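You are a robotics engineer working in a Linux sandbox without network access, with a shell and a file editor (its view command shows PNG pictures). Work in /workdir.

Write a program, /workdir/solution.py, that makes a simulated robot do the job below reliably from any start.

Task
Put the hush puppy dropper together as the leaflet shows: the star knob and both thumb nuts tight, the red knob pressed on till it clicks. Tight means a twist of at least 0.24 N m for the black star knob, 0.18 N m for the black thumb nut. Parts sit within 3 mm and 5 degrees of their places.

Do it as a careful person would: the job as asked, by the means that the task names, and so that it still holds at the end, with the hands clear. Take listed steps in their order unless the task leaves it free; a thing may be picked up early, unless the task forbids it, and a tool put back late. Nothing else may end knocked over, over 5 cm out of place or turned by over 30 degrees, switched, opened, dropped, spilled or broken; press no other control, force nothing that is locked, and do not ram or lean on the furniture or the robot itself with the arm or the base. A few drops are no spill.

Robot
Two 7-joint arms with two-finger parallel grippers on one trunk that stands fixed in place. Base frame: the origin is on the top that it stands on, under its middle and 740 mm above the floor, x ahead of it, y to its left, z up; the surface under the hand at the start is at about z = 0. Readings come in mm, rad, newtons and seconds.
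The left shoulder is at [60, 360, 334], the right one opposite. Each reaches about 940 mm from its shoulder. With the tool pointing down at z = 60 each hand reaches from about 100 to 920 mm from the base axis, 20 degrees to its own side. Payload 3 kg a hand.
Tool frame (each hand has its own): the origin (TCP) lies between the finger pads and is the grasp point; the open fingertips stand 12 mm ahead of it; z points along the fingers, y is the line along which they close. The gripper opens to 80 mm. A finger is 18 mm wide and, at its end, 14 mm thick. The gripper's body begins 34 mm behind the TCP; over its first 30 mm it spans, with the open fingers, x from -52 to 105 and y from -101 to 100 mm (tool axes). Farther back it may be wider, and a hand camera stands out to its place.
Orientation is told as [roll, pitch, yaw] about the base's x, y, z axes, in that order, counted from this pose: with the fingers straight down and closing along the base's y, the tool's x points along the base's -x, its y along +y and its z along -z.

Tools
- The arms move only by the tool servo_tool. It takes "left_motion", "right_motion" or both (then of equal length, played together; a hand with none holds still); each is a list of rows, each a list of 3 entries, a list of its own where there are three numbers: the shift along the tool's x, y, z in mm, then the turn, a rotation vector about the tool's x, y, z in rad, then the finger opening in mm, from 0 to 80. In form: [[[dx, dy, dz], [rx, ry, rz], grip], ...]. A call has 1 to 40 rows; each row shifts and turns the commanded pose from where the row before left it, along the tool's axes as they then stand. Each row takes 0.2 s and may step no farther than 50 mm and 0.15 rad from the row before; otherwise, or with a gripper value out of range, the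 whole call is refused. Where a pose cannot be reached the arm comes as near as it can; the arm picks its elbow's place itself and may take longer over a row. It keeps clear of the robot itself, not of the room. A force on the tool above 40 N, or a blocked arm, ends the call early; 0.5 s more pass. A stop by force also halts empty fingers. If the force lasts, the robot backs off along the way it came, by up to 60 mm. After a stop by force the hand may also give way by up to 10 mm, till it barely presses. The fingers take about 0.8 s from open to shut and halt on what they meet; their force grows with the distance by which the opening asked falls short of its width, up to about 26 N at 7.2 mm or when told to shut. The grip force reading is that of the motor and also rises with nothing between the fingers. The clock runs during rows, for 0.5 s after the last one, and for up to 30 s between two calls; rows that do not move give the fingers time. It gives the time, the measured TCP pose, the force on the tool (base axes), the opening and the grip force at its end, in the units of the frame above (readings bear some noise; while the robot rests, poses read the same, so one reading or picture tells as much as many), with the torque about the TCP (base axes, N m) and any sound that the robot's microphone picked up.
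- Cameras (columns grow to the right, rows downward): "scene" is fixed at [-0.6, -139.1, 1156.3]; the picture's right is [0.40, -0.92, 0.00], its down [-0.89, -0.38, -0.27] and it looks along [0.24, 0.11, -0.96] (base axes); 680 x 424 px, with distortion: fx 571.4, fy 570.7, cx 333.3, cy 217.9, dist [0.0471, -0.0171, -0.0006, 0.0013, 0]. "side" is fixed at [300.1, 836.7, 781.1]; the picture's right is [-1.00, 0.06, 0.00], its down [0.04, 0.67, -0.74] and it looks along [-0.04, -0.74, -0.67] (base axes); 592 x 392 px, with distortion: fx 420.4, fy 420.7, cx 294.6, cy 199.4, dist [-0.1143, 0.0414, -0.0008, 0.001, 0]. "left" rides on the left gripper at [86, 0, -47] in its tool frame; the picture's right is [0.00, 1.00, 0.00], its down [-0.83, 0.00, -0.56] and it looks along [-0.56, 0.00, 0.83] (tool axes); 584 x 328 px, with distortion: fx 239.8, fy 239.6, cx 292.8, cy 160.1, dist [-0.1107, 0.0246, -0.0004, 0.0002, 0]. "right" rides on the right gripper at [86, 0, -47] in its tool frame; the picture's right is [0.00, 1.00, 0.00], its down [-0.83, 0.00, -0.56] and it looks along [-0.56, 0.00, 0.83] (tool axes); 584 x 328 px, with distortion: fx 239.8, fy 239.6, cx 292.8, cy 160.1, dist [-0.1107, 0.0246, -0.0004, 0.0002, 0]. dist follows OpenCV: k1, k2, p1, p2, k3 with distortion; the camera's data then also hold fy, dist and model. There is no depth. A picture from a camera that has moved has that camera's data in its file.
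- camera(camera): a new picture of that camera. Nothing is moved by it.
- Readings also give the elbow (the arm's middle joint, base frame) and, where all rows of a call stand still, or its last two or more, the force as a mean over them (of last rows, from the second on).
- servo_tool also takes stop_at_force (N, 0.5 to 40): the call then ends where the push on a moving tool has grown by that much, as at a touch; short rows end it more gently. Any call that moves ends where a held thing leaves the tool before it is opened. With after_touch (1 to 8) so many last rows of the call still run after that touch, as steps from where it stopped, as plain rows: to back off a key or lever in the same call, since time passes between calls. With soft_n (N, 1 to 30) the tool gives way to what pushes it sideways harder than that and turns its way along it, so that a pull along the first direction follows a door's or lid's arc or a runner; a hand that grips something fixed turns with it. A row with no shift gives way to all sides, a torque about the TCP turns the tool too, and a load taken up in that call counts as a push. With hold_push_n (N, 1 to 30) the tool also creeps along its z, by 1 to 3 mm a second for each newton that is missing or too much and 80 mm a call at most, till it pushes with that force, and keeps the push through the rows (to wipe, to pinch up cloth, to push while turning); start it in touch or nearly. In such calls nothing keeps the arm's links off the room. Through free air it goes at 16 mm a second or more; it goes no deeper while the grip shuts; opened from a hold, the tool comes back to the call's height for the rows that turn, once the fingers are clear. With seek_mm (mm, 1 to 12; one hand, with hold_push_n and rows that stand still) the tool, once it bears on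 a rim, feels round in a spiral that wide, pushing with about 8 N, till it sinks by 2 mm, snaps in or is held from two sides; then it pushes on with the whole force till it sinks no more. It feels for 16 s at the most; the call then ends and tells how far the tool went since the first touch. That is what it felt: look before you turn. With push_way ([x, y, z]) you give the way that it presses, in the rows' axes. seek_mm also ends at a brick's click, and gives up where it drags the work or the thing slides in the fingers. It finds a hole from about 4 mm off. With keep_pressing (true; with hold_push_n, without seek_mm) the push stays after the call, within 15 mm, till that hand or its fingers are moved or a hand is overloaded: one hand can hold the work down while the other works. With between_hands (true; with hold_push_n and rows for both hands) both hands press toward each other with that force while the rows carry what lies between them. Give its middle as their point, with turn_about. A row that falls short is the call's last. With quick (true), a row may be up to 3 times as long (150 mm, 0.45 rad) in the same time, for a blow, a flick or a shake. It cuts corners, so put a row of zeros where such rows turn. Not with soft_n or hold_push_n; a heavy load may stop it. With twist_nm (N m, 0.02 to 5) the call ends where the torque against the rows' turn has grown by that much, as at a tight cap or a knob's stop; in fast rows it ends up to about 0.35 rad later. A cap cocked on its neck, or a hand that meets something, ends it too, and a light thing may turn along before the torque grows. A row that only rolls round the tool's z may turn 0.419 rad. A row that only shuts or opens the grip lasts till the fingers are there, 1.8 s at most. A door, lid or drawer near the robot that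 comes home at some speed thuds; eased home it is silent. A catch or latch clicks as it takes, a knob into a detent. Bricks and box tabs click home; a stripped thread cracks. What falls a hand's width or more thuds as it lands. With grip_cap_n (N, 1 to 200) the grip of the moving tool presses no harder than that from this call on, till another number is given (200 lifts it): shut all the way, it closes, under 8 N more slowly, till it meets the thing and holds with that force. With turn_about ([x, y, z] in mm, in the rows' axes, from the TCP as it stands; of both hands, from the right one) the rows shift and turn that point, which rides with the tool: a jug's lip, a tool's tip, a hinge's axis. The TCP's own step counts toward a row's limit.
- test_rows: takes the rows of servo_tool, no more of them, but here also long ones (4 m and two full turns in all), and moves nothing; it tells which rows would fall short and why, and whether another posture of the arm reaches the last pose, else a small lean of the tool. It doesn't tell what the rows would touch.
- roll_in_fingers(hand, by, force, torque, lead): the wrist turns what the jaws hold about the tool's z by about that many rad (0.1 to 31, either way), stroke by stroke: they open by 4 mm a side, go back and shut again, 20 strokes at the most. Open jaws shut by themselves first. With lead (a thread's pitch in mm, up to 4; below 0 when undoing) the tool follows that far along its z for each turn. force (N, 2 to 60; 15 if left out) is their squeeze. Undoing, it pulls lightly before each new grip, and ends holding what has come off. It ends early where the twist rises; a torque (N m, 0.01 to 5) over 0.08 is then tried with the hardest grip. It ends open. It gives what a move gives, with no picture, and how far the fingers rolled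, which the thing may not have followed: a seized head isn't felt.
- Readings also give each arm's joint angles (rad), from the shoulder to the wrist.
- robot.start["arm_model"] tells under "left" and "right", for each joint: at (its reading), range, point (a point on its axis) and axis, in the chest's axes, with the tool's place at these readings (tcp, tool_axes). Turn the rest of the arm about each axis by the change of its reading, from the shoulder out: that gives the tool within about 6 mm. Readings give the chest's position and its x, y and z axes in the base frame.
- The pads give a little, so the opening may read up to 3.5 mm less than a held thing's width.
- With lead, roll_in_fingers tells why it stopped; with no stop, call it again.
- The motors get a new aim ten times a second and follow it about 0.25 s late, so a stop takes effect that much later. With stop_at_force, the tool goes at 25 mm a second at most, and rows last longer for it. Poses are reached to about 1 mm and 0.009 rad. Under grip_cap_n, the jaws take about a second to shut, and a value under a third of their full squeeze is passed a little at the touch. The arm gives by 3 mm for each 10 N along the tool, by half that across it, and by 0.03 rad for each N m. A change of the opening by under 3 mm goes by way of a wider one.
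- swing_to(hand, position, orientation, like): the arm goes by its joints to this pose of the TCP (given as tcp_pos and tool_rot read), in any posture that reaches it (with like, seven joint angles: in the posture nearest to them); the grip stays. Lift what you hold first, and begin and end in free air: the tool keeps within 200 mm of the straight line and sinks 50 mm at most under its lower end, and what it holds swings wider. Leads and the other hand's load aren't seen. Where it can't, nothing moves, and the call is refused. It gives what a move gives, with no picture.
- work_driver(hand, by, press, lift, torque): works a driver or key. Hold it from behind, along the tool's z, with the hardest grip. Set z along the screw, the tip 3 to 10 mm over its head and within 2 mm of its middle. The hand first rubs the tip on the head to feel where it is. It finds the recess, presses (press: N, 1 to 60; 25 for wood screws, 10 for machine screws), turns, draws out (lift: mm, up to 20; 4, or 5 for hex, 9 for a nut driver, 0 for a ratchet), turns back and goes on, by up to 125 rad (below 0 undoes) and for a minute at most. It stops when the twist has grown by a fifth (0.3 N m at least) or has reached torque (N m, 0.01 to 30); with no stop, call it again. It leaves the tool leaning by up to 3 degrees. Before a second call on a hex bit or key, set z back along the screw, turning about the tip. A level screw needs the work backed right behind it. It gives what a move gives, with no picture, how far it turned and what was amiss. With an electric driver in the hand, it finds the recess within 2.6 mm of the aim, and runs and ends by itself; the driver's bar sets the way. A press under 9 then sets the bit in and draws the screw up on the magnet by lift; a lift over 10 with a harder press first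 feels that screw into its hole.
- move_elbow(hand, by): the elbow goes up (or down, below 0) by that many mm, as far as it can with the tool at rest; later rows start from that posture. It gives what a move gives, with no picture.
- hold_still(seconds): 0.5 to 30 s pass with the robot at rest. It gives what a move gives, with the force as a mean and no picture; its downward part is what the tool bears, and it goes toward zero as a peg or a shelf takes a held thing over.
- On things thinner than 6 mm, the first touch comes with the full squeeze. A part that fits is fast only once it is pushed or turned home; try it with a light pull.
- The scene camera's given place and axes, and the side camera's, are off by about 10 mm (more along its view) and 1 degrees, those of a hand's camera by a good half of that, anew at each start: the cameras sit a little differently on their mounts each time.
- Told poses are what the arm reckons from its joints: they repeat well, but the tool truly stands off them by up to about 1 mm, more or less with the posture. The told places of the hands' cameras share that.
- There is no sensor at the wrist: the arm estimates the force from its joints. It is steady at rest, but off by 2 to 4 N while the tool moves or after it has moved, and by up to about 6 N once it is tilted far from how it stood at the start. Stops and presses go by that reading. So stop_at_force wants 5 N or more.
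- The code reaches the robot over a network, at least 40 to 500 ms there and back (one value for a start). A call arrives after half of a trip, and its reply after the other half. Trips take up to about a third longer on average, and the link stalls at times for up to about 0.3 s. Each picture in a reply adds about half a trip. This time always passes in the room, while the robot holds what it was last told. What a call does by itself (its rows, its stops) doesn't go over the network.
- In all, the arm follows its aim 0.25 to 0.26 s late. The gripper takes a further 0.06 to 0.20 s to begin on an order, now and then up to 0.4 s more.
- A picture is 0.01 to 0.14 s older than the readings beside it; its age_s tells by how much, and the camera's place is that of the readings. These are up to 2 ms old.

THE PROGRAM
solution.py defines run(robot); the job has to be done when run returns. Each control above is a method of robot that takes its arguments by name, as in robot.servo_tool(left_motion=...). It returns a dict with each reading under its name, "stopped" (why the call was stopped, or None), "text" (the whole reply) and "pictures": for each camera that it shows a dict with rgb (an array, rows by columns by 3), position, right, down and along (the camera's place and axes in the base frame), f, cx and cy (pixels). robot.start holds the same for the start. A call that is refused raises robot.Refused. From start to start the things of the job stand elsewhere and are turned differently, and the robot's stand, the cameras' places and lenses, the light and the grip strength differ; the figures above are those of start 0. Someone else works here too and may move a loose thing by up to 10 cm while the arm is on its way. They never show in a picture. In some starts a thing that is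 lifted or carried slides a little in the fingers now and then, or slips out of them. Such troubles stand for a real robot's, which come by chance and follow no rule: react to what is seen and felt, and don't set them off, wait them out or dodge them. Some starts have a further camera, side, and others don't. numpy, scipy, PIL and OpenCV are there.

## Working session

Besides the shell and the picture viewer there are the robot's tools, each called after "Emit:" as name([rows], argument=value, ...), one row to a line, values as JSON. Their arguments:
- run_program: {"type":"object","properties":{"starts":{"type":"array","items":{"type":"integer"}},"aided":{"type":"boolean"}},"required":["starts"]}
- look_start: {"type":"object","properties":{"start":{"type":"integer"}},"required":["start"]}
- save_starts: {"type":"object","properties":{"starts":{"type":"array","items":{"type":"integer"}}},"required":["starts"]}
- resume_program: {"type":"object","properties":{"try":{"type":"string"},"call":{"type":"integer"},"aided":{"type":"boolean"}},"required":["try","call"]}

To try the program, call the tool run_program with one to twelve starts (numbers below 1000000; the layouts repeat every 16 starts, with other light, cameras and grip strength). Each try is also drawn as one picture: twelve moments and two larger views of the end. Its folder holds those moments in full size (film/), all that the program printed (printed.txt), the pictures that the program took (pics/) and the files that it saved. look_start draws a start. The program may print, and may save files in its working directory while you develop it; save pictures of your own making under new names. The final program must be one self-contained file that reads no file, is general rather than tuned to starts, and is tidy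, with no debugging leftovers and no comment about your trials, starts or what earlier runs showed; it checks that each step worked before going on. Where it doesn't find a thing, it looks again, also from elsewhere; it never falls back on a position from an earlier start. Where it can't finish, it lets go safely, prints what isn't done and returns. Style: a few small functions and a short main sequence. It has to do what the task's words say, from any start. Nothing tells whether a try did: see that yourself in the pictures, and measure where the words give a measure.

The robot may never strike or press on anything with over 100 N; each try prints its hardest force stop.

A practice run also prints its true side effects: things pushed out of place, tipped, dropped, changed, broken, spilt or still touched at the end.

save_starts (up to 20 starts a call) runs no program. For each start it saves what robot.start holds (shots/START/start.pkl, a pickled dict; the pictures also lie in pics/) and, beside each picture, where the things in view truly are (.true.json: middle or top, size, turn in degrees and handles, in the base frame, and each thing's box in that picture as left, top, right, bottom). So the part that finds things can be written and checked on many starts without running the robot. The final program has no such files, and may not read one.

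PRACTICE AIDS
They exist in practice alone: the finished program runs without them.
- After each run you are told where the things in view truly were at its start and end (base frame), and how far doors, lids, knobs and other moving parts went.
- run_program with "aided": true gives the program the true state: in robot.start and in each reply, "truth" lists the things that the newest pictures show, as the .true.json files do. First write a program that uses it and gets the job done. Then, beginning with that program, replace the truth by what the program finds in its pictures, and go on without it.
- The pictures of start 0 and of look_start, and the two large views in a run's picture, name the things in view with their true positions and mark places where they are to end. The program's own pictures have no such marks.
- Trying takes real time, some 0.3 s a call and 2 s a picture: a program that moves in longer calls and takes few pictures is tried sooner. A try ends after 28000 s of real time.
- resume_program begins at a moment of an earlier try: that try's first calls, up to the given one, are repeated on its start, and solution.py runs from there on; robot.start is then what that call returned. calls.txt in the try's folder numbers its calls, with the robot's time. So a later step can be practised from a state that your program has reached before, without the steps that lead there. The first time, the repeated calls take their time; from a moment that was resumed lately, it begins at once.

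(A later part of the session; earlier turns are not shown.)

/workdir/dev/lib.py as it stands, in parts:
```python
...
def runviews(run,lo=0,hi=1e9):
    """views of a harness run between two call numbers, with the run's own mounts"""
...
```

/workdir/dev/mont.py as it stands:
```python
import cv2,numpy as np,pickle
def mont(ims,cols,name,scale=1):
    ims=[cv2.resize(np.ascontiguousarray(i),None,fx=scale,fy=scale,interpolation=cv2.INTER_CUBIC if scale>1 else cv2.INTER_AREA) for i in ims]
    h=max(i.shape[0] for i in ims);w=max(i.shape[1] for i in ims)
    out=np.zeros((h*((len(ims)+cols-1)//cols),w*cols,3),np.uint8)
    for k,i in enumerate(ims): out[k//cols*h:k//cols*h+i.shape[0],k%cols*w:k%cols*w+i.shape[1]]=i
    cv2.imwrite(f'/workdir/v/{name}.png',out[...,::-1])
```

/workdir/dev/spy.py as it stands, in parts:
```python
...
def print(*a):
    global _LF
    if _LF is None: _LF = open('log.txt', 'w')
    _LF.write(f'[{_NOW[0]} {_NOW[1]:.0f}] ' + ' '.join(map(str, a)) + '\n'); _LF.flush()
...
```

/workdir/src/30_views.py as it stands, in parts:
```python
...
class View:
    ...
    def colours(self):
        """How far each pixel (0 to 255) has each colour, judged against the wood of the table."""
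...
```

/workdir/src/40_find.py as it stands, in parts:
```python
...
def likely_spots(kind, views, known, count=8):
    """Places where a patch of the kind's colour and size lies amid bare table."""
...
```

```bash
cd /workdir && cat src/70_work*
```

```text
# ---------------------------------------------------------------- the work

def view_pose(x, y, heading, slant, distance=390):
    """The tool pose from which the camera looks at a place on the table, slanted towards the heading."""
    pose = turn(heading * Z) @ turn((0.6 - slant) * Y) @ DOWN
    return shift((x, y, 0) - apply(pose @ MOUNT, distance * Z)) @ pose


SURVEY = {
    "left": [(330, 480, 0, 0), (320, 560, 1.3, 0.35), (330, 250, 0.9, 0.3), (450, 150, -0.3, 0.5),
             (400, 480, -0.7, 0.3), (400, 400, -1.6, 0), (200, 100, -1, 0), (230, 150, -2.8, 0.6)],
    "right": [(330, -360, 0, 0), (370, -335, -1, 0.38), (450, -80, 0.3, 0.5), (420, -250, 1.6, 0),
              (200, 0, 1, 0), (280, 230, 1.6, 0.45), (260, -160, 2.8, 0.6)],
}

# A part goes to a place in the frame of the part that bears it. It enters the assembly at one height
# above that place and is let go at another, from which it falls, is screwed down or is pressed home.
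Step = namedtuple("Step", "kind bearer place entry release")
STEPS = [
    Step("cup", "stand", (0, 0, 16), 5, 0),
    Step("arm", "stand", (0, 0, 88), 16, 0),
    Step("star knob", "stand", (0, 105, 104), 13, 8),
    Step("nozzle", "arm", (0, 0, -18), 34, 0),
    Step("ring", "nozzle", (0, 0, 42), 14, 15),
    Step("hopper", "arm", (0, 0, 29), 15, 0),
    Step("plunger", "hopper", (0, 0, -12), 75, 0),
    Step("spring", "plunger", (0, 0, 60), 68, 8),
    Step("bridge", "hopper", (0, 0, 80), 37, 0),
    Step("thumb nut", "hopper", (70, 0, 90), 13, 5),
    Step("thumb nut", "hopper", (-70, 0, 90), 13, 5),
    Step("red knob", "bridge", (0, 0, 24), 12, 1),
]
# A thread's pitch, the hand's height over the seat and its stroke, and the twist in N m that counts as tight.
Thread = namedtuple("Thread", "pitch height stroke twist")
THREADS = {"star knob": Thread(1.5, 24, 1.2 * np.pi, 0.24), "thumb nut": Thread(1.0, 18, 4 / 3 * np.pi, 0.18)}
TRIES = 8


class Workshop:
    """The robot at work."""

    def __init__(self, robot):
        readings = dict(robot.start)
        self.arms, self.room = [Arm(robot, side, readings) for side in ("left", "right")], Room()
        self.planner = Planner(self.arms, self.room)
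        self.travel, self.random = self.planner.travel, np.random.default_rng(0)
        self.step, self.taken_at = STEPS[0], None

    def tour(self, arm):
        """An arm's pictures of the table; once its camera is calibrated, from a little elsewhere each time."""
        views, scatter = [], np.multiply((25, 25, 0.2, 0.05), arm.mount is not MOUNT)
        for aim in SURVEY[arm.side]:
            poses = np.array([view_pose(*self.random.normal(aim, share * scatter)) for share in (1, 1, 1, 0)])
            costs = self.planner.reaching(arm, poses)
            try:
                self.travel(arm, poses[costs <= costs[-1] + 0.1][0])
                views.append(arm.look())
            except Setback as setback:
                print(f"A view was left out: {setback}")
        return views

    def survey(self):
        """Looks over the whole table and finds the parts that are still needed."""
        room, views = self.room, []
        for arm in self.arms:
            seen = self.tour(arm)
            if arm.mount is MOUNT:
                arm.mount = calibrate(seen)
                print("mount", arm.side, arm.mount[:3, 3]); keep("mount", arm.side, arm.mount)  # dev
            views += [View(view.picture, view.tool, view.opening, arm.mount) for view in seen]
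        self.follow_stand(views)
        earlier, room.loose = room.loose, []
        self.find_missing(views)
        for part in earlier:
            if self.lacking(part.kind) and not overlap(part, room.things()):
                room.loose.append(part)
        self.add_pegs()
        room.chart(views)

    def lacking(self, kind):
        needed = ["stand"] + [step.kind for step in STEPS]
        return needed.count(kind) - sum(part.kind == kind for part in self.room.things())

    def follow_stand(self, views):
        """Finds the assembly anew if it is no longer where it was."""
        seated = self.room.seated
        if seated and support(seated, views) < 0.3:
            changes = [np.eye(4)] + [stand.pose @ inverse(seated[0].pose) for _, stand in find("stand", views, [])]
            best = max(changes, key=lambda change: support([part.moved(change) for part in seated], views))
            print("follow stand", support(seated, views), best[:3, 3])  # dev
            move(seated, best)

    def find_missing(self, views):
        room = self.room
        for kind in LOOKS:
            for _ in range(self.lacking(kind)):
                matches = find(kind, views, room.loose + room.seated)
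                matches += [(0.8 * score, part) for score, part in self.find_on_seat(kind, views, room.seated)]
                for score, part in sorted(matches, key=lambda found: -found[0])[:1]:
                    print("found", kind, "%.2f" % score, versus(part))  # dev
                    if score > 0.72 * LOOKS[kind].sure:
                        (room.seated if kind == "stand" else room.loose).append(part)

    def find_on_seat(self, kind, views, others):
        """Poses on or just over its place that the part now being fitted could have, each with its likeness."""
        if kind != self.step.kind or not self.room.seated:
            return []
        seats = [self.seat(self.step, height) for height in {0, self.step.release}]
        turns = angles(20)[:4] if kind == "star knob" else [0]
        parts = [settle(Part(kind, seat @ turn(angle * Z)), views, others) for seat, angle in product(seats, turns)]
        return [(likeness(part, views, others), part) for part in parts if self.sits(part, self.step.release)]

    def sits(self, part, height):
        """Whether this is the part being fitted and on its place, or not much more than this height above it."""
        seats = self.seat(self.step) @ spins(part.kind)
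        x, y, z = part.centre - apply(seats[norm(seats - part.pose, axis=(1, 2)).argmin()], part.shape.centre)
        highest = 3.5 + height * (part.kind != "ring")
        return part.kind == self.step.kind and np.hypot(x, y) < 4 and -4 < z < highest and lean(part.pose) < 0.17

    def add_pegs(self):
        """The yellow pegs hardly show on their board, so they are placed by the parts that sit on them."""
        origins = {part.kind: part.pose[:3, 3] for part in self.room.loose}
        if not self.room.fixtures and {"ring", "plunger"} <= set(origins):
            x, y, _ = origins["plunger"] - origins["ring"]
            if abs(np.hypot(x, y) - np.hypot(85, 80)) < 5:
                heading = np.arctan2(y, x) - np.arctan2(80, 85)
                self.room.fixtures.append(Part("pegs", shift((*origins["ring"][:2], 8)) @ turn(heading * Z)))

    def next_step(self, kind):
        return [step for step in STEPS if step.kind == kind][sum(part.kind == kind for part in self.room.seated)]

    def bearer(self, step):
        return next((part for part in self.room.seated if part.kind == step.bearer), None)

    def seat(self, step, height=0):
        base = self.bearer(step).pose if self.bearer(step) else self.seat(self.next_step(step.bearer))
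        return base @ shift(step.place + height * Z)

    def look_round(self, arm, spread, count=2):
        """So many pictures from places round the hand's pose, and a last one from the pose itself."""
        home, views = arm.pose, []
        sideways = unit(home[:3, 1] * (1, 1, 0))
        for way in (sideways, -sideways, np.cross(sideways, Z), np.cross(Z, sideways)):
            goal = shift(spread * (way + 0.3 * Z)) @ home
            if len(views) < count and self.planner.is_free(arm, goal):
                arm.glide(goal)
                views.append(arm.look())
        arm.glide(home)
        return views + [arm.look()]

    def approach(self, step, avoid):
        """Brings a hand close to a loose part and measures it there; gives it and, if it needs one, a plan."""
        for tolerance in (1.5, 2.5, 4, 6):
            if not any(part.kind == step.kind for part in self.room.loose):
                self.survey()
            part = next((part for part in self.room.loose if part.kind == step.kind), None)
            if part is None:
                raise Setback(f"the {step.kind} is not to be seen")
            if self.sits(part, step.release):
                return part, None
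            plan = self.planner.choose(part, self.seat(step, step.release), avoid)
            if not plan.cost < BLOCKED:
                self.room.loose.remove(part)
                raise Setback(f"no hand can get at the {part.kind}")
            avoid.append(plan)
            plan.arm.opening = 80.0
            self.travel(plan.arm, plan.pose @ plan.grasp @ shift(-STAND_OFF * Z))
            views, others = self.look_round(plan.arm, 60, 3), self.room.things(part)
            seen = settle(Part(part.kind, plan.pose), views, others, (10, 6, 4, 3, 2))
            print("seen", part.kind, "%.2f" % likeness(seen, views, others), seen.centre - part.centre, versus(seen)); keep("seen", seen.kind, seen.pose)  # dev
            if likeness(seen, views, others) < 0.65 * LOOKS[part.kind].sure:
                self.room.loose.remove(part)
                self.find_missing(views)
            else:
                moved, part.pose = norm(seen.skin - Part(part.kind, plan.pose).skin, axis=1).max(), seen.pose
                if moved < (6 if plan.cost < 6 else tolerance):
                    return part, plan
            avoid.pop()
        raise Setback(f"the {step.kind} is not where it seemed to be")

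    def take_hold(self, part, plan):
        arm, tool = plan.arm, self.planner.grasp_pose(plan, part)
        arm.straddle(plan.hold, tool)
        arm.shut()
        print("gripped", arm.width, arm.reading("grasp_force"), arm.reading("ft_force"))  # dev
        arm.load = part.moved(shift(-(inverse(arm.pose) @ tool)[1, 3] * Y) @ inverse(arm.pose))
        self.room.loose.remove(part)
        self.taken_at, arm.readings["sounds"] = part.pose, ""

    def let_go(self, arm):
        """Opens the fingers and backs off."""
        if arm.load:
            self.room.loose.insert(0, arm.load.moved(arm.pose))
        arm.load = None
        arm.grip(arm.hold.opening)
        arm.hold = None
        arm.glide(arm.pose @ shift(-np.clip(CEILING - arm.pose[2, 3], 0, STAND_OFF) * Z), step=12)
        arm.opening = 80.0

    def put_down(self, arm):
        """Sets the held part on a free spot from which it can be fitted."""
        part, step = arm.load.moved(arm.pose), self.next_step(arm.load.kind)
        _, fitter = self.planner.fitter(part, self.seat(step, step.release))
        [cost], [target] = self.planner.resting(arm, arm.hold, inverse(arm.load.pose)[None], part, fitter)
        print("put down", cost, target[:3, 3], np.degrees(lean(target)))  # dev
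        if not cost < BLOCKED:
            target = self.taken_at
        self.travel(arm, shift(50 * Z) @ target @ inverse(arm.load.pose))
        arm.measure_load(arm.look())
        arm.glide(shift(20 * Z) @ target @ inverse(arm.load.pose), step=10)
        arm.feel(shift(-4 * Z) @ target @ inverse(arm.load.pose), 5)
        self.let_go(arm)

    def free_hands(self):
        for arm in self.arms:
            if arm.load:
                self.put_down(arm)
            elif arm.hold:
                self.let_go(arm)

    def adjust(self, parts, views, slack, reaches=(4, 3, 2)):
        """Corrects the poses of parts that move as one."""
        change = fit(parts, views, slack, [other for other in self.room.things() if other not in parts], reaches)
        print("  adjust", parts[0].kind, len(parts), apply(change, parts[-1].centre) - parts[-1].centre, "%.2f" % support([p.moved(change) for p in parts], views, [other for other in self.room.things() if other not in parts]), versus(parts[0].moved(change)))  # dev
        move(parts, change)

    def measure_assembly(self, step, views):
        """Measures the whole assembly, then the part that bears this step, as the parts have some play."""
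        seated = self.room.seated
        move(seated, shift(-seated[0].pose[2, 3] * Z))
        self.adjust(seated, views, (5, 5, 1e-3, 1e-4, 1e-4, 0.05), (8, 5, 4))
        self.adjust(seated, views, (2, 2, 0.5, 1e-4, 1e-4, 0.02), (3, 2))
        self.follow_stand(views)
        slack = (2, 2, 0.3, 0.05, 0.05, 1e-4) if step.bearer == "plunger" else (0.7, 0.7, 0.2, 1e-4, 1e-4, 0.01)
        self.adjust([self.bearer(step)], views, slack)
        keep("assembly", [(p.kind, p.pose) for p in self.room.seated])  # dev

    def insert(self, arm, step):
        """Lowers the held part onto its place."""
        seat = self.seat(step, step.release)
        [cost], [target] = self.planner.seating(arm, arm.hold, inverse(arm.load.pose)[None], seat)
        if not cost < BLOCKED:
            raise Setback(f"the {step.kind} cannot be seated as it is held")

        def above(height):
            return self.seat(step, height) @ inverse(seat) @ target @ inverse(arm.load.pose)

        def is_in():
            print("felt", (arm.pose - above(0))[:3, 3], arm.reading("ft_force"))  # dev
            return (arm.pose - above(step.release))[2, 3] < 4.5

        self.travel(arm, above(step.entry + 40))
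        for _ in range(3):
            views = self.look_round(arm, 45)
            arm.measure_load(views[-1])
            self.measure_assembly(step, views)
            arm.glide(above(step.entry + 14), step=15)
            arm.glide(above(step.entry + 6), step=4)
            arm.feel(above(step.release - 3))
            if not is_in():
                arm.push(10, seek_mm=3)
            if is_in():
                return
            arm.glide(shift((above(step.entry + 40) - arm.pose)[2, 3] * Z) @ arm.pose, step=8)
        raise Setback(f"the {step.kind} does not go in")

    def inspect(self, arm, step, part, height=0):
        """Looks whether a part sits on its place, or at most at this height above it."""
        views, others = self.look_round(arm, 50), self.room.things(part)
        self.measure_assembly(step, views)
        seen = settle(part, views, others)
        matches = [(likeness(seen, views, others), seen)] + self.find_on_seat(part.kind, views, others)
        score, seen = max(matches, key=lambda found: found[0] + 0.05 * self.sits(found[1], height))
        part.pose = seen.pose
        print("seated", part.kind, (part.pose - self.seat(step))[:3, 3], "%.2f" % score, versus(part)); keep("seated", part.kind, part.pose)  # dev
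        return score > 0.45 * LOOKS[part.kind].sure and self.sits(part, height)

    def lift(self, part, plan):
        self.take_hold(part, plan)
        plan.arm.glide(shift(50 * Z) @ plan.arm.pose, step=10)
        plan.arm.measure_load(plan.arm.look())

    def make_room(self, step, avoid):
        """Moves a part away that this step's part would shut in; tells whether there was none."""
        coming = Part(step.kind, self.seat(step))
        for part in self.room.loose:
            near = part.kind != step.kind and norm((part.centre - coming.centre)[:2]) < 220
            if near and self.planner.access(part, coming) > self.planner.access(part) + 2.5:
                print("make room", part.kind, part.centre)  # dev
                self.room.loose.sort(key=lambda other: other is not part)
                self.lift(*self.approach(self.next_step(part.kind), avoid))
                return False
        return True

    def place(self, step, avoid):
        """Takes the step's part one move nearer to its place; tells whether it is there."""
        part, plan = self.approach(step, avoid)
        if not plan:
            self.room.loose.remove(part)
            self.room.seated.append(part)
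            return True
        arm = plan.arm
        if part.kind == "ring" and any(norm(part.centre - pegs.pose[:3, 3]) < 15 for pegs in self.room.fixtures):
            # The peg inside the ring leaves the fingers only its very edge, so it is first moved to a level spot.
            way = self.planner.short_hop(plan, part)
            self.take_hold(part, plan)
            avoid.pop()
            arm.glide(*way, step=10)
            self.let_go(arm)
            return False
        self.lift(part, plan)
        avoid.pop()
        if not plan.direct:
            return False
        self.insert(arm, step)
        self.let_go(arm)
        if not self.inspect(arm, step, self.room.loose[0], step.release):
            raise Setback(f"the {step.kind} does not sit right")
        self.room.seated.append(self.room.loose.pop(0))
        return True

    def tighten(self, step, avoid):
        """Screws the part that was placed last down, stroke by stroke, until it resists with the wanted twist."""
        part, thread, hold, seat = self.room.seated[-1], THREADS[step.kind], usual_hold(step.kind), self.seat(step)
        grasps = hold.grasps[0][hold.grasps[1] < 0.01]
        grasps[:, 2, 3] = thread.height
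        tools = shift(seat[:3, 3]) @ turn(turn_vector(part.pose) * Z) @ spins(part.kind) @ grasps[:, None]
        arm, start = self.planner.handiest(tools.reshape(-1, 4, 4), thread.stroke, avoid)
        axis, period, snug = apply(inverse(start), seat[:3, 3]), 2 * np.pi / len(spins(part.kind)), False
        # The reading of the twist is rough, so more is asked for than is needed; less so if the pads keep slipping.
        twist = thread.twist * np.interp(len(avoid), (1, 4), (1.9, 1.45))
        avoid.append((arm, start))
        arm.opening = hold.opening
        self.travel(arm, shift(40 * Z) @ start)
        arm.straddle(hold, start)
        [share] = self.planner.free_share(arm, arm.joints[None], thread.stroke)
        stroke = period * int(share * thread.stroke / period + 0.3)
        for _ in range(24):
            arm.shut()
            probe("shut", arm, part)  # dev
            if snug and arm.roll(1.0, thread.pitch, axis, 0.05, twist_nm=twist):
                probe("tight", arm, part)  # dev
                self.let_go(arm)
                return self.inspect(arm, step, part)
            snug = not snug and arm.roll(stroke, thread.pitch, axis, twist_nm=0.25)
            probe(f"turn {bool(snug)}", arm, part)  # dev
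            arm.grip(hold.opening)
            angle = (turn_vector(inverse(start) @ arm.pose)[2] + 1) % (2 * np.pi) - 1
            if not snug and angle < 0.9 - period / 2:
                raise Setback(f"the hand has no room to turn the {part.kind}")
            back = period * round(angle / period)
            arm.roll(-back, thread.pitch, axis)
            arm.glide(start @ turn((angle - back) * Z, axis))
        raise Setback(f"the {part.kind} does not get tight")

    def square_up(self, step):
        """Takes hold of the bridge and swings the arm, which has play on its peg, over the middle of the stand."""
        stand, bridge, hold = self.room.seated[0], self.bearer(step), usual_hold("bridge")
        swinging = [part for part in self.room.seated if part.kind not in ("stand", "cup", "star knob")]
        arm, tool = self.planner.handiest(bridge.pose @ spins("bridge") @ shift(13 * Z) @ DOWN)
        grasp = inverse(bridge.pose) @ tool
        self.travel(arm, shift(STAND_OFF * Z) @ tool)
        for tolerance in (1.3, 1.8, 2.4, 3):
            views = self.look_round(arm, 60)
            for parts in ([stand], swinging):
                self.adjust(parts, views, (5, 5, 1e-3, 1e-4, 1e-4, 0.05), (8, 5, 3, 2))
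            offset = (inverse(stand.pose) @ bridge.pose)[0, 3]
            print("Q offset %.1f" % offset, truth_now())  # dev
            if abs(offset) < tolerance:
                return True
            swing = turn(-offset / 105 * Z, apply(stand.pose, 105 * Y))
            arm.straddle(hold, bridge.pose @ grasp)
            arm.shut()
            # Turning a little too far at first takes up the play of the hopper on its pins.
            arm.glide(swing @ arm.pose @ turn(0.03 * np.sign(offset) * Z), swing @ arm.pose, step=0.5)
            self.let_go(arm)
            move(swinging, swing)
        return False

    def press_home(self, step):
        """Presses the knob down with the shut fingers, no harder than it takes to make it click."""
        part = self.room.seated[-1]
        crown = (*part.centre[:2], self.seat(step, 50)[2, 3])
        arm, top = self.planner.handiest(shift(crown) @ spins(part.kind) @ DOWN)
        self.travel(arm, shift(45 * Z) @ top)
        arm.grip(0)
        arm.glide(shift(12 * Z) @ top, step=10)
        arm.feel(shift(-6 * Z) @ top, 8)
        probe(f"touch {arm.sounds}", arm, part)  # dev
        for force in (13, 19, 25):
            if not arm.heard_click():
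                arm.push(force, 10)
                probe(f"press {force} {arm.sounds}", arm, part)  # dev
        arm.glide(shift(45 * Z) @ top, step=10)
        arm.opening = 80.0
        return self.inspect(arm, step, part) and arm.heard_click()

    def persist(self, action, step, *more):
        """Repeats an action until it has worked."""
        for _ in range(TRIES):
            try:
                self.free_hands()
                if action(step, *more):
                    return
            except Setback as setback:
                print(f"Setback with the {step.kind}: {setback}")
        raise Setback(f"the {step.kind} could not be fitted")

    def find_stand(self, _step):
        if not self.room.seated:
            self.survey()
        return bool(self.room.seated)

    def assemble(self, step):
        self.step = step
        self.persist(self.find_stand, step)
        if step.kind in ("arm", "hopper"):
            self.persist(self.make_room, step, [])
        elif step.kind == "red knob":
            self.persist(self.square_up, step)
        self.persist(self.place, step, [])
        if step.kind in THREADS:
            self.persist(self.tighten, step, [])
        elif step.kind == "red knob":
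            self.persist(self.press_home, step)

    def stand_clear(self):
        """Puts down what is still held and takes the hands away from the work."""
        try:
            self.free_hands()
            for arm in self.arms:
                self.planner.park(arm)
        except Setback as setback:
            print(f"The hands are not parked: {setback}")


def run(robot):
    workshop, to_do = Workshop(robot), list(STEPS)
    try:
        while to_do:
            workshop.assemble(to_do[0])
            to_do.pop(0)
        print("The dropper is assembled.")
    except Setback as setback:
        print(f"Stopped, as {setback}. Not done: {', '.join(step.kind for step in to_do)}.")
    workshop.stand_clear()
```

```bash
cd /workdir && cat dev/lib.py dev/t9.py dev/t48.py dev/x_opt.py dev/x_sq.py build.sh dev/ed.py; cat dev/L dev/S
```

```text
import glob,pickle,sys,json,time,os
sys.path.insert(0,'/workdir/dev')
for _f in sorted(glob.glob('/workdir/src/*.py')): exec(compile(open(_f).read(),_f,'exec'))
from mont import mont
np.set_printoptions(precision=2,suppress=True,linewidth=200)
exec(open('/workdir/dev/truth.py').read())
def toolpose(st,h): return frame(Rotation.from_euler('xyz',st[h+'_tool_rot']).as_matrix(),st[h+'_tcp_pos'])@DOWN
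def campose(p): return frame(Rotation.from_matrix(np.column_stack([p['right'],p['down'],p['along']])).as_matrix(),p['position'])
def calls(run):
    f=open(f'/workdir/runs/{run}/calls.pkl','rb'); out=[]
    while True:
        try: out.append(pickle.load(f))
        except Exception: return out
def rawviews(run,cam=False,most=999):
    C=calls(run); fs=[f for f in sorted(glob.glob(f'/workdir/runs/{run}/pics/*.png'),key=lambda f:int(f.split('/')[-1].split('_')[0])) if '/000_' not in f]
    fs=fs[-sum(n=='camera' for n,k,r in C):]
    V=[]
    for i,(n,k,r) in enumerate(C):
        if isinstance(r,dict) and 'left_tcp_pos' in r: st=r
        if n=='camera' and len(V)<most:
            h=k['camera']; p=dict(r['pictures'][h]); f=fs.pop(0); assert h in f; p['rgb']=cv2.imread(f)[...,::-1].copy()
            v=View(p,campose(p)@inverse(MOUNT) if cam else toolpose(st,h),st[h+'_gripper_width'],MOUNT); v.side=h; v.call=i; V.append(v)
    return V
def loadviews(run,cam=False,n=14):
    V=rawviews(run,cam); fn=f'/workdir/runs/{run}/mount{int(cam)}.pkl'
    if os.path.exists(fn): M=pickle.load(open(fn,'rb'))
    else:
        M={h:calibrate([v for v in V[:15] if v.side==h][:n]) for h in {v.side for v in V}}
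        pickle.dump(M,open(fn,'wb'))
    out=[]
    for v in V:
        w=View(v.picture,v.tool,v.opening,M[v.side]); w.side=v.side; w.call=v.call; out.append(w)
    return out
def overlay(v,parts,others=(),size=300,margin=1.15,crop=None):
    px=v.project(np.concatenate([p.skin for p in (crop or parts)])); c=(px.min(0)+px.max(0))/2; r=min(max(np.ptp(px,axis=0).max()/2*margin,12),300); s=size/2/r
    M=np.array([[s,0,size/2-s*c[0]],[0,s,size/2-s*c[1]]])
    im=cv2.warpAffine((255*(v.rgb/255.)**.75).astype(np.uint8),M,(size,size),flags=cv2.INTER_CUBIC)
    for p in parts:
        for q in v.outline(p,[*parts,*others])[1]: cv2.circle(im,tuple(np.round((q*s+M[:,2])*8).astype(int).tolist()),6,(0,255,0),-1,cv2.LINE_AA,3)
    return im
def shottruth(start):
    T={}
    for f in glob.glob(f'/workdir/shots/*/pics/*.true.json'):
        if int(f.split('/')[3])%16==start%16:
            for t in json.load(open(f))['things']:
                if 'centre' in t and not any(n==t['name'] and norm(np.subtract(c,t['centre']))<12 for n,c in T): T[t['name'],tuple(t['centre'])]=t
    return list(T.values())
def desc(P):
    return f"{P[:3,3].round(1)} lean {np.degrees(lean(P)):.1f} yaw {np.degrees(np.arctan2(P[1,0],P[0,0])):.1f}"
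def keeps(run):
    f=open(f'/workdir/runs/{run}/keep.pkl','rb'); out=[]
    while True:
        try: out.append(pickle.load(f))
        except Exception: return out
def runviews(run,lo=0,hi=1e9):
    """views of a harness run between two call numbers, with the run's own mounts"""
    C=calls(run); M={k[2]:k[3] for k in keeps(run) if k[1]=='mount'}
    fs=[f for f in sorted(glob.glob(f'/workdir/runs/{run}/pics/*.png'),key=lambda f:int(f.split('/')[-1].split('_')[0])) if '/000_' not in f]
    fs=fs[-sum(n=='camera' for n,k,r in C):]; V=[]
    for i,(n,k,r) in enumerate(C):
        if 'left_tcp_pos' in r: st=r
        if n=='camera':
            f=fs.pop(0); h=k['camera']
            if lo<=i<=hi:
                p=dict(r['pictures'][h]); p['rgb']=cv2.imread(f)[...,::-1].copy(); v=View(p,toolpose(st,h),st[h+'_gripper_width'],M[h]); v.side=h; v.call=i; v.truth=truthparts(r.get('truth',[])); V.append(v)
    return V
exec(open('/workdir/dev/lib.py').read())
if os.environ.get('ALL'): SURE={k:2 for k in SURE}
for run in sys.argv[1:]:
    s=int(run.split('start')[1]); V=loadviews(run); P=truthparts(shottruth(s)); known=[]; t=time.time(); out=[]
    for kind in [*list(LOOKS)[:-2],'thumb nut','star knob','spring']:
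        F=find(kind,V,known)
        err=lambda q:min(norm(apply(q.pose,_MID[kind])-p.mid) for p in P if p.kind==kind)
        if not F: out.append(kind+' NONE'); continue
        sc,q=F[0]; known.append(q); p=min([p for p in P if p.kind==kind],key=lambda p:norm(p.mid-q.centre))
        bad=err(q)>4 or abs(np.degrees(lean(q.pose))-p.tilt)>5
        out.append(f"{kind[:4]} {sc*100:.0f}/{100*max([a for a,b in F if err(b)>15]+[0]):.0f}"+(f" BAD {err(q):.0f}mm {np.degrees(lean(q.pose)):.0f}v{p.tilt}" if bad else ''))
    print(s,'%.0fs'%(time.time()-t),', '.join(out),flush=True)
    pickle.dump([(p.kind,p.pose) for p in known],open(f'/workdir/runs/{run}/found.pkl','wb'))
NOMAIN=1
exec(open('/workdir/dev/plan.py').read())
def fromck(run,i):
    ck=pickle.load(open(f'/workdir/runs/{run}/ck{i}.pkl','rb')); r=R(); r.start={**calls(run)[0][2],**ck['readings']}; w=Workshop(r)
    for k,v in ck['room'].items(): setattr(w.room,k,[Part(*p) for p in v] if isinstance(v,list) else v)
    for a,m in zip(w.arms,ck['mounts']): a.mount=m
    w.step=STEPS[i]; return w
def spare(w,arm,tools):
    joints=arm.postures(tools)[0]; spheres,robot=arm.spheres(joints),w.planner.rest_of_robot(arm)
    s=(cdist(spheres.reshape(-1,3),robot[:,:3])-robot[:,3]).min(1).reshape(len(joints),-1)-SPHERE_RADII
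    return s.min(1),s.argmin(1)
if __name__=='__main__':
    w=fromck('021_start27',9); print([(p.kind,p.centre.round()) for p in w.room.loose+w.room.fixtures])
    part=next(p for p in w.room.loose if p.kind=='thumb nut'); hold=usual_hold('thumb nut'); G,c=hold.grasps
    for arm in w.arms:
        tools=part.pose@spins(part.kind)@G[:,None]; E=w.planner.effort(arm,hold,tools,part); S=w.planner.seating(arm,hold,G,w.seat(STEPS[9],5),part)[0]
        for g in range(len(G)):
            ok=np.flatnonzero(E[g]<BLOCKED)
            if len(ok) and abs(norm(G[g,:3,3]-9*Z)-11)<.1:
                s,i=spare(w,arm,tools[g,ok]); print(arm.side,'tilt %.0f'%np.degrees(np.arctan2(G[g,2,0],-G[g,2,2])),'seat %.1f'%S[g],*['%d:%.1f/%.0f'%(o,E[g,o],x) for o,x in zip(ok,s)])
LIMIT = 2800
RESUME = '/workdir/runs/023_start43/ck11.pkl'
LIMIT = 9000
def _truth_now():
    T = {p.kind: p for p in truthparts(_TRUTH[0])}; S = inverse(T['stand'].pose)
    yaw = lambda k: np.degrees(np.arctan((S @ T[k].pose)[1, 0] / (S @ T[k].pose)[0, 0])).round()
    Y_ = {t['name']: t['yaw'] for t in _TRUTH[0] if 'yaw' in t}
    return f"stand {T['stand'].mid[:2]} {Y_['dropper stand']} arm {yaw('arm')} nozzle {apply(S, T['nozzle'].mid)[0]:.1f} hopper {apply(S, T['hopper'].mid)[0]:.1f} yaw {yaw('hopper')} tilt {T['hopper'].tilt} bridge {apply(S, T['bridge'].mid)[0]:.1f} yaw {yaw('bridge')} star {Y_['black star knob']}"
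def _exp(self, step):
    stand, bridge, hold = self.room.seated[0], self.bearer(STEPS[-1]), usual_hold("bridge")
    swinging = [part for part in self.room.seated if part.kind not in ("stand", "cup", "star knob")]
    for goal, extra in ((5, 0), (0, 0), (-5, 0.03), (0, 0.03), (4, 0.03), (0, 0.03), (-3, 0.06), (0, 0.06), (3, 0.06), (0, 0.0), (None, 0)):
        arm, tool = self.planner.handiest(bridge.pose @ spins("bridge") @ shift(13 * Z) @ DOWN)
        grasp = inverse(bridge.pose) @ tool
        self.travel(arm, shift(STAND_OFF * Z) @ tool)
        views = self.look_round(arm, 60)
        for parts in ([stand], swinging):
            self.adjust(parts, views, (5, 5, 1e-3, 1e-4, 1e-4, 0.05), (8, 5, 3, 2))
        offset = (inverse(stand.pose) @ bridge.pose)[0, 3]
        print('Q offset %.1f' % offset, _truth_now())
        if goal is None: break
        arm.straddle(hold, bridge.pose @ grasp); arm.shut()
        print('Q   shut', arm.reading('ft_force'), _truth_now())
        swing = turn((goal - offset) / 105 * Z, apply(stand.pose, 105 * Y)); end = swing @ arm.pose; p0 = arm.pose
        over = turn(np.sign(goal - offset) * extra * Z, end[:3, 3]) @ end
        arm.servo(np.array([*between(arm.pose, over, np.linspace(0.1, 1, 10)), *[over] * 5]))
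        print('Q   goal', goal, extra, 'moved', (inverse(stand.pose)[:3, :3] @ (arm.pose - p0)[:3, 3]), arm.reading('ft_force'), arm.reading('wrist_torque'), _truth_now())
        if extra:
            arm.servo(np.array([*between(arm.pose, end, np.linspace(0.2, 1, 5))]))
            print('Q   back', _truth_now())
        move(swinging, swing)
        self.let_go(arm)
    # self-collision probing
    out = []
    for arm in self.arms:
        self.planner.travel(arm, shift((330, 120, 380)) @ turn((-0.7, 1.0)[arm.side == 'right'] * Z) @ DOWN)
        for x, y, z in ((212, 176, 224), (230, 160, 224), (250, 150, 224), (270, 140, 224), (200, 210, 224), (260, 280, 224), (300, 290, 224), (200, 220, 128), (230, 260, 128), (260, 300, 128), (140, 60, 128), (160, 0, 224), (140, 60, 224), (200, -180, 224), (230, -260, 128)):
            for sign in (1, -1):
                first = frame(arm.pose[:3, :3], (x, y, z))
                for k in range(0, 18, 1):
                    g = first @ turn(sign * k * 0.15 * Z)
                    if sign < 0 and k == 0 or k % 2: continue
                    text = arm.call("test_rows", **{f"{arm.side}_motion": arm.rows([frame(g[:3, :3], arm.pose[:3, 3]), g])})["text"]
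                    out.append((arm.side, g, text))
    _pk.dump(out, open('probe.pkl', 'wb'))
Workshop.assemble = _exp
#!/bin/bash
# ./build.sh -> final (dev lines stripped); ./build.sh dev [extra files] -> with harness
cd /workdir
if [ "$1" = dev ]; then shift; cat src/*.py "$@" dev/truth.py dev/spy.py > solution.py; else cat src/*.py | grep -v '# dev$' > solution.py; fi
python3 -c "import ast;ast.parse(open('solution.py').read())"; wc -l solution.py
def sub(f,a,b):
    f='/workdir/'+f; s=open(f).read(); assert s.count(a)==1,(f,a,s.count(a)); open(f,'w').write(s.replace(a,b))
def between(f,a,b,new):
    f='/workdir/'+f; s=open(f).read(); i=s.index(a); j=s.index(b,i) if b else len(s); open(f,'w').write(s[:i]+new+s[j:])
#!/bin/bash
# dev/L RUN FROM [TO] [width] : compact log of steps
sed -n "/===== $2 /,/===== ${3:-99} /p" /workdir/runs/$1/log.txt | grep '^\[' | grep -v -e 'at grasp' -e '\] assembly' -e 'MOVED black th' -e 'as much as was' -e '\] hover' | sed 's/  */ /g; s/\[ /[/g; s/ \]/]/g' | cut -c1-${4:-150}
#!/bin/bash
# dev/S NNN : setbacks of a batch
cd /workdir; grep -e Setback -e Stopped -e assembled -e "passed its limit" -e blocked -e Traceback -e "not parked" -e "left out" runs/$1_*/log.txt | sed "s/runs\/$1_start//; s/\/log.txt//; s/Setback with the //" | cut -c1-${2:-130}
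```

```bash
cd /workdir && export OMP_NUM_THREADS=1 OPENBLAS_NUM_THREADS=1 && cat > /tmp/a.py <<'E'
exec(open('/workdir/dev/lib.py').read())
V=runviews('025_start51',0,107)
R_=[v for v in V if v.side=='right'][:4]
ims=[]
for v in R_:
    ims+= [v.rgb, np.dstack([v.colours['black'],v.colours['ground'],v.colours['teal']])]
mont(ims,2,'a')
print(likely_spots('star knob',V,[]))
E
python3 /tmp/a.py; grep found runs/025_start51/log.txt | head -30 | cut -c1-150
```

```text
[[365. 375.  22.]
 [255. 375.  22.]
 [355. 560.  22.]
 [150. 315.  22.]
 [100. 285.  22.]
 [590. 665.  22.]
 [555. 625.  22.]
 [270. 300.  22.]]
[107 165] found stand 0.62 at [345.  200.   -0.9] lean 0.0 | err [-0.   0.1 -1.4] tilt 0
[107 165] found bridge 0.82 at [310.3 -35.1  15. ] lean 0.0 | err [ 0.3 -0.1 -1. ] tilt 0
[107 165] found arm 0.75 at [259.7 375.    7.6] lean 0.0 | err [ 0.2  0.  -0.4] tilt 0
[107 165] found hopper 0.66 at [298.9 557.2   8.6] lean 0.0 | err [-0.1  0.2  0.1] tilt 0
[107 165] found ring 0.76 at [359.4 -29.7  16.2] lean 0.0 | err [-0.6  0.3 -0.3] tilt 0
[107 165] found plunger 0.66 at [445.   50.2   9. ] lean 0.0 | err [0.  0.2 1. ] tilt 0
[107 165] found red knob 0.85 at [161.4  15.5  -0.2] lean 0.0 | err [-0.6  0.5 -0.6] tilt 0
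[107 165] found cup 0.87 at [375.1  83.1   8.2] lean 0.0 | err [0.1 0.1 0.2] tilt 0
[107 165] found nozzle 0.70 at [244.9 279.    0.3] lean 0.0 | err [-0.1  0.   0.3] tilt 0
[107 165] found thumb nut 0.33 at [252.5 376.8  12.6] lean 29.0 | err [152.6 371.4  11.7] tilt 0
[107 165] found thumb nut 0.33 at [252.5 376.8  12.6] lean 29.0 | err [152.6 371.4  11.7] tilt 0
[107 165] found star knob 0.20 at [561.6 679.2  27.3] lean 109.7 | err [268.6 905.1   8.6] tilt 0
[107 165] found spring 0.50 at [324.6 741.5  20.2] lean 0.0 | err [172.6 638.5  20.4] tilt 0
[322 522] found bridge 0.82 at [310.5 -34.9  15.6] lean 0.0 | err [ 0.5  0.1 -0.4] tilt 0
[322 522] found hopper 0.64 at [299.  557.2   8.7] lean 0.0 | err [-0.   0.2  0.2] tilt 0
[322 522] found ring 0.77 at [360.7 -29.4  16.1] lean 0.0 | err [ 0.7  0.6 -0.4] tilt 0
[322 522] found plunger 0.64 at [445.   50.3   9.8] lean 0.0 | err [-0.   0.3  1.8] tilt 0
[322 522] found red knob 0.85 at [161.3  15.5  -0.4] lean 0.0 | err [-0.7  0.5 -0.8] tilt 0
[322 522] found nozzle 0.68 at [245.  279.3   0.4] lean 0.0 | err [0.  0.3 0.4] tilt 0
[322 522] found thumb nut 0.86 at [103.2   4.   -1. ] lean 0.0 | err [ 0.2 -0.  -1. ] tilt 0
[322 522] found thumb nut 0.32 at [ 90.6 287.9  12.6] lean 127.4 | err [ -8.3 280.1   1.3] tilt 0
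[322 522] found star knob 0.18 at [561.2 679.7  30.1] lean 155.4 | err [268.8 912.9   3.4] tilt 0
[322 522] found spring 0.29 at [ 50.7 276.9   2.9] lean 49.3 | err [-89.  174.   -2.5] tilt 0
[428 718] found bridge 0.82 at [310.5 -35.2  15.3] lean 0.0 | err [ 0.5 -0.2 -0.7] tilt 0
[428 718] found hopper 0.65 at [298.7 557.1   9.3] lean 0.0 | err [-0.3  0.1  0.8] tilt 0
[428 718] found ring 0.74 at [360.  -29.7  16.4] lean 0.0 | err [-0.   0.3 -0.1] tilt 0
[428 718] found plunger 0.62 at [445.   50.1   9.6] lean 0.0 | err [0.  0.1 1.6] tilt 0
[428 718] found red knob 0.85 at [161.4  15.3   0.4] lean 0.0 | err [-0.6  0.3 -0. ] tilt 0
[428 718] found nozzle 0.70 at [245.1 279.3  -0.3] lean 0.0 | err [ 0.1  0.3 -0.3] tilt 0
[428 718] found thumb nut 0.84 at [103.7   3.7  -0.1] lean 0.0 | err [ 0.7 -0.3 -0.1] tilt 0
```

View /workdir/v/a.png

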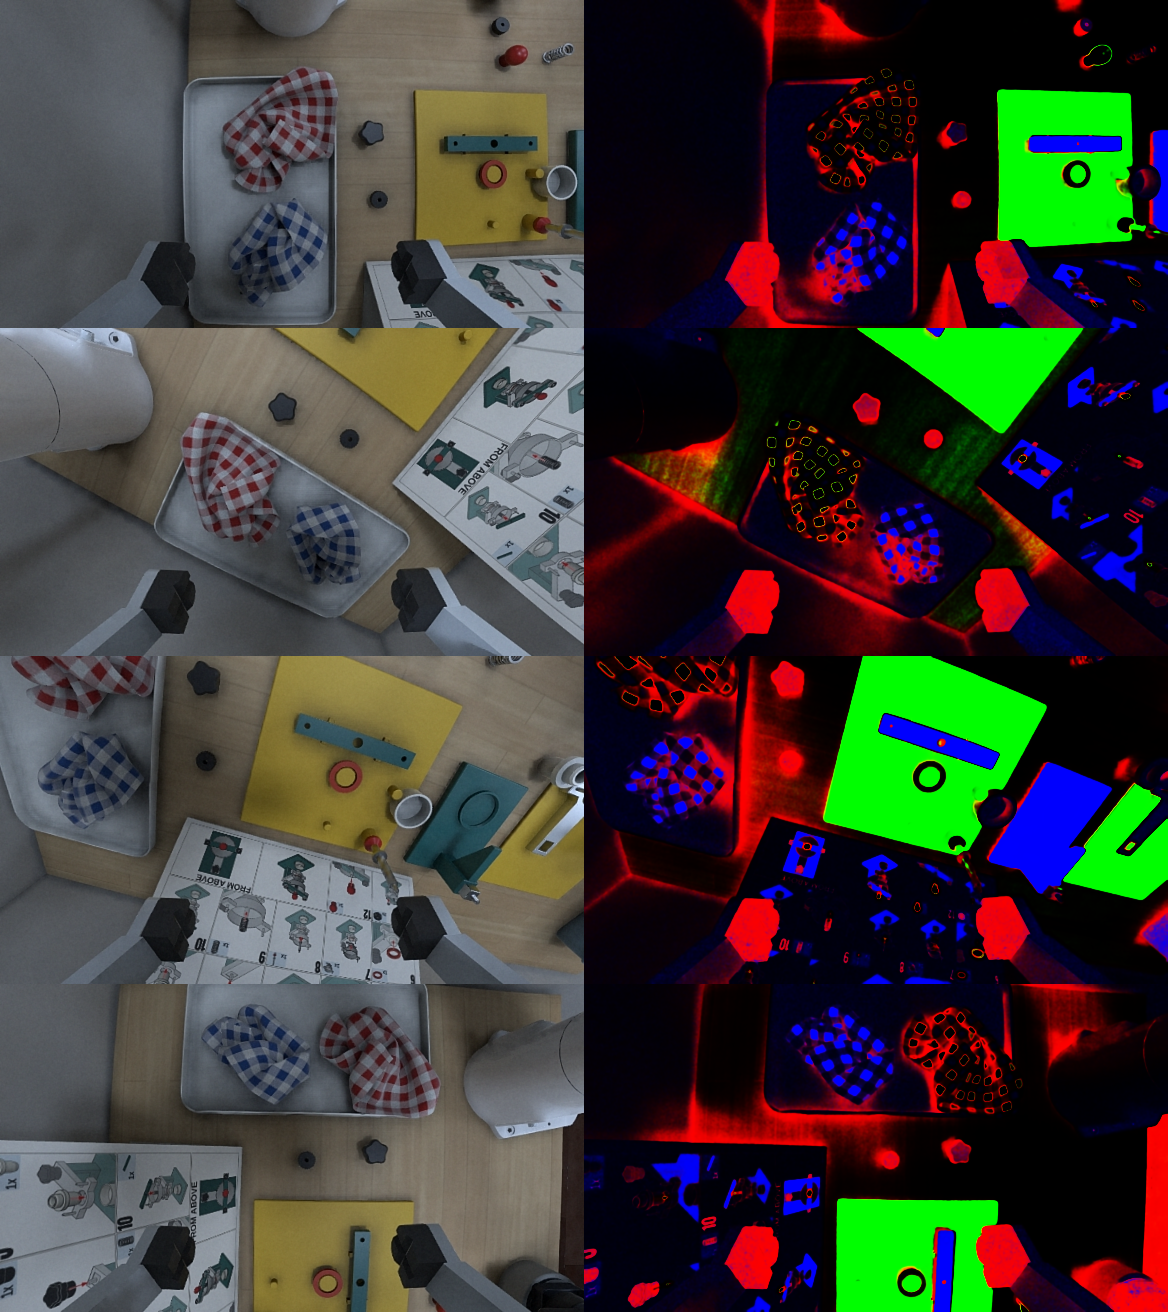

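```bash
cd /workdir && export OMP_NUM_THREADS=1 OPENBLAS_NUM_THREADS=1 && ls runs | tr '\n' ' '; ls shots | tr '\n' ' '; cat > /tmp/a.py <<'E'
exec(open('/workdir/dev/lib.py').read())
ims=[];seen=set()
for run in sorted(os.listdir('/workdir/runs'))[::-1]:
    s=run.split('start')[-1]
    if s in seen or 'start' not in run: continue
    for h,n in (('left',8),('right',7)):
        fs=[f for f in sorted(glob.glob(f'/workdir/runs/{run}/pics/*_{h}.png'),key=lambda f:int(f.split('/')[-1].split('_')[0])) if '/000_' not in f][:n]
        if len(fs)<n: continue
        seen.add(s)
        H=np.zeros((100,160))
        for f in fs:
            r,g,b=np.log(cv2.GaussianBlur(cv2.imread(f)[...,::-1].astype(np.float32),(0,0),0.8)+12).transpose(2,0,1)
            H+=np.histogram2d((r-g).ravel(),(r-b).ravel(),(100,160),((-0.4,0.6),(-0.5,1.1)))[0]
        im=cv2.applyColorMap((255*np.clip(np.log(H+1)/10,0,1)**2).astype(np.uint8),cv2.COLORMAP_INFERNO)[...,::-1].copy()
        im[40,::3]=im[::3,50]=im[::3,100]=(0,200,0)
        cv2.putText(im,s+h[0],(2,95),0,0.4,(255,255,255))
        ims.append(im)
print(len(ims)); mont(ims[:96],8,'a')
E
python3 /tmp/a.py
```

```text
003_start0 004_start13 004_start7 005_start13 006_start13 007_start0 007_start1 007_start11 007_start12 007_start13 007_start15 007_start3 007_start4 007_start5 007_start7 007_start8 007_start9 008_start11 008_start13 009_start11 009_start2 010_start13 011_start13 012_start18 012_start2 013_start18 013_start2 014_start18 014_start2 015_start10 015_start11 015_start14 015_start2 015_start6 015_start8 016_start10 016_start11 017_start0 017_start10 017_start12 017_start2 017_start3 017_start5 017_start6 017_start8 018_start2 019_start2 020_start1 020_start11 020_start13 020_start14 020_start15 020_start2 020_start4 020_start5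 020_start8 020_start9 021_start16 021_start17 021_start19 021_start20 021_start22 021_start23 021_start25 021_start27 021_start28 021_start30 022_start27 023_start34 023_start35 023_start36 023_start37 023_start38 023_start40 023_start41 023_start42 023_start43 023_start45 024_start43 025_start32 025_start39 025_start44 025_start46 025_start47 025_start49 025_start50 025_start51 025_start52 025_start56 0 1 10 1001 1005 1007 11 12 13 14 15 16 17 2 20 25 29 3 31 33 4 5 50001 50004 6 7 8 9 91
```

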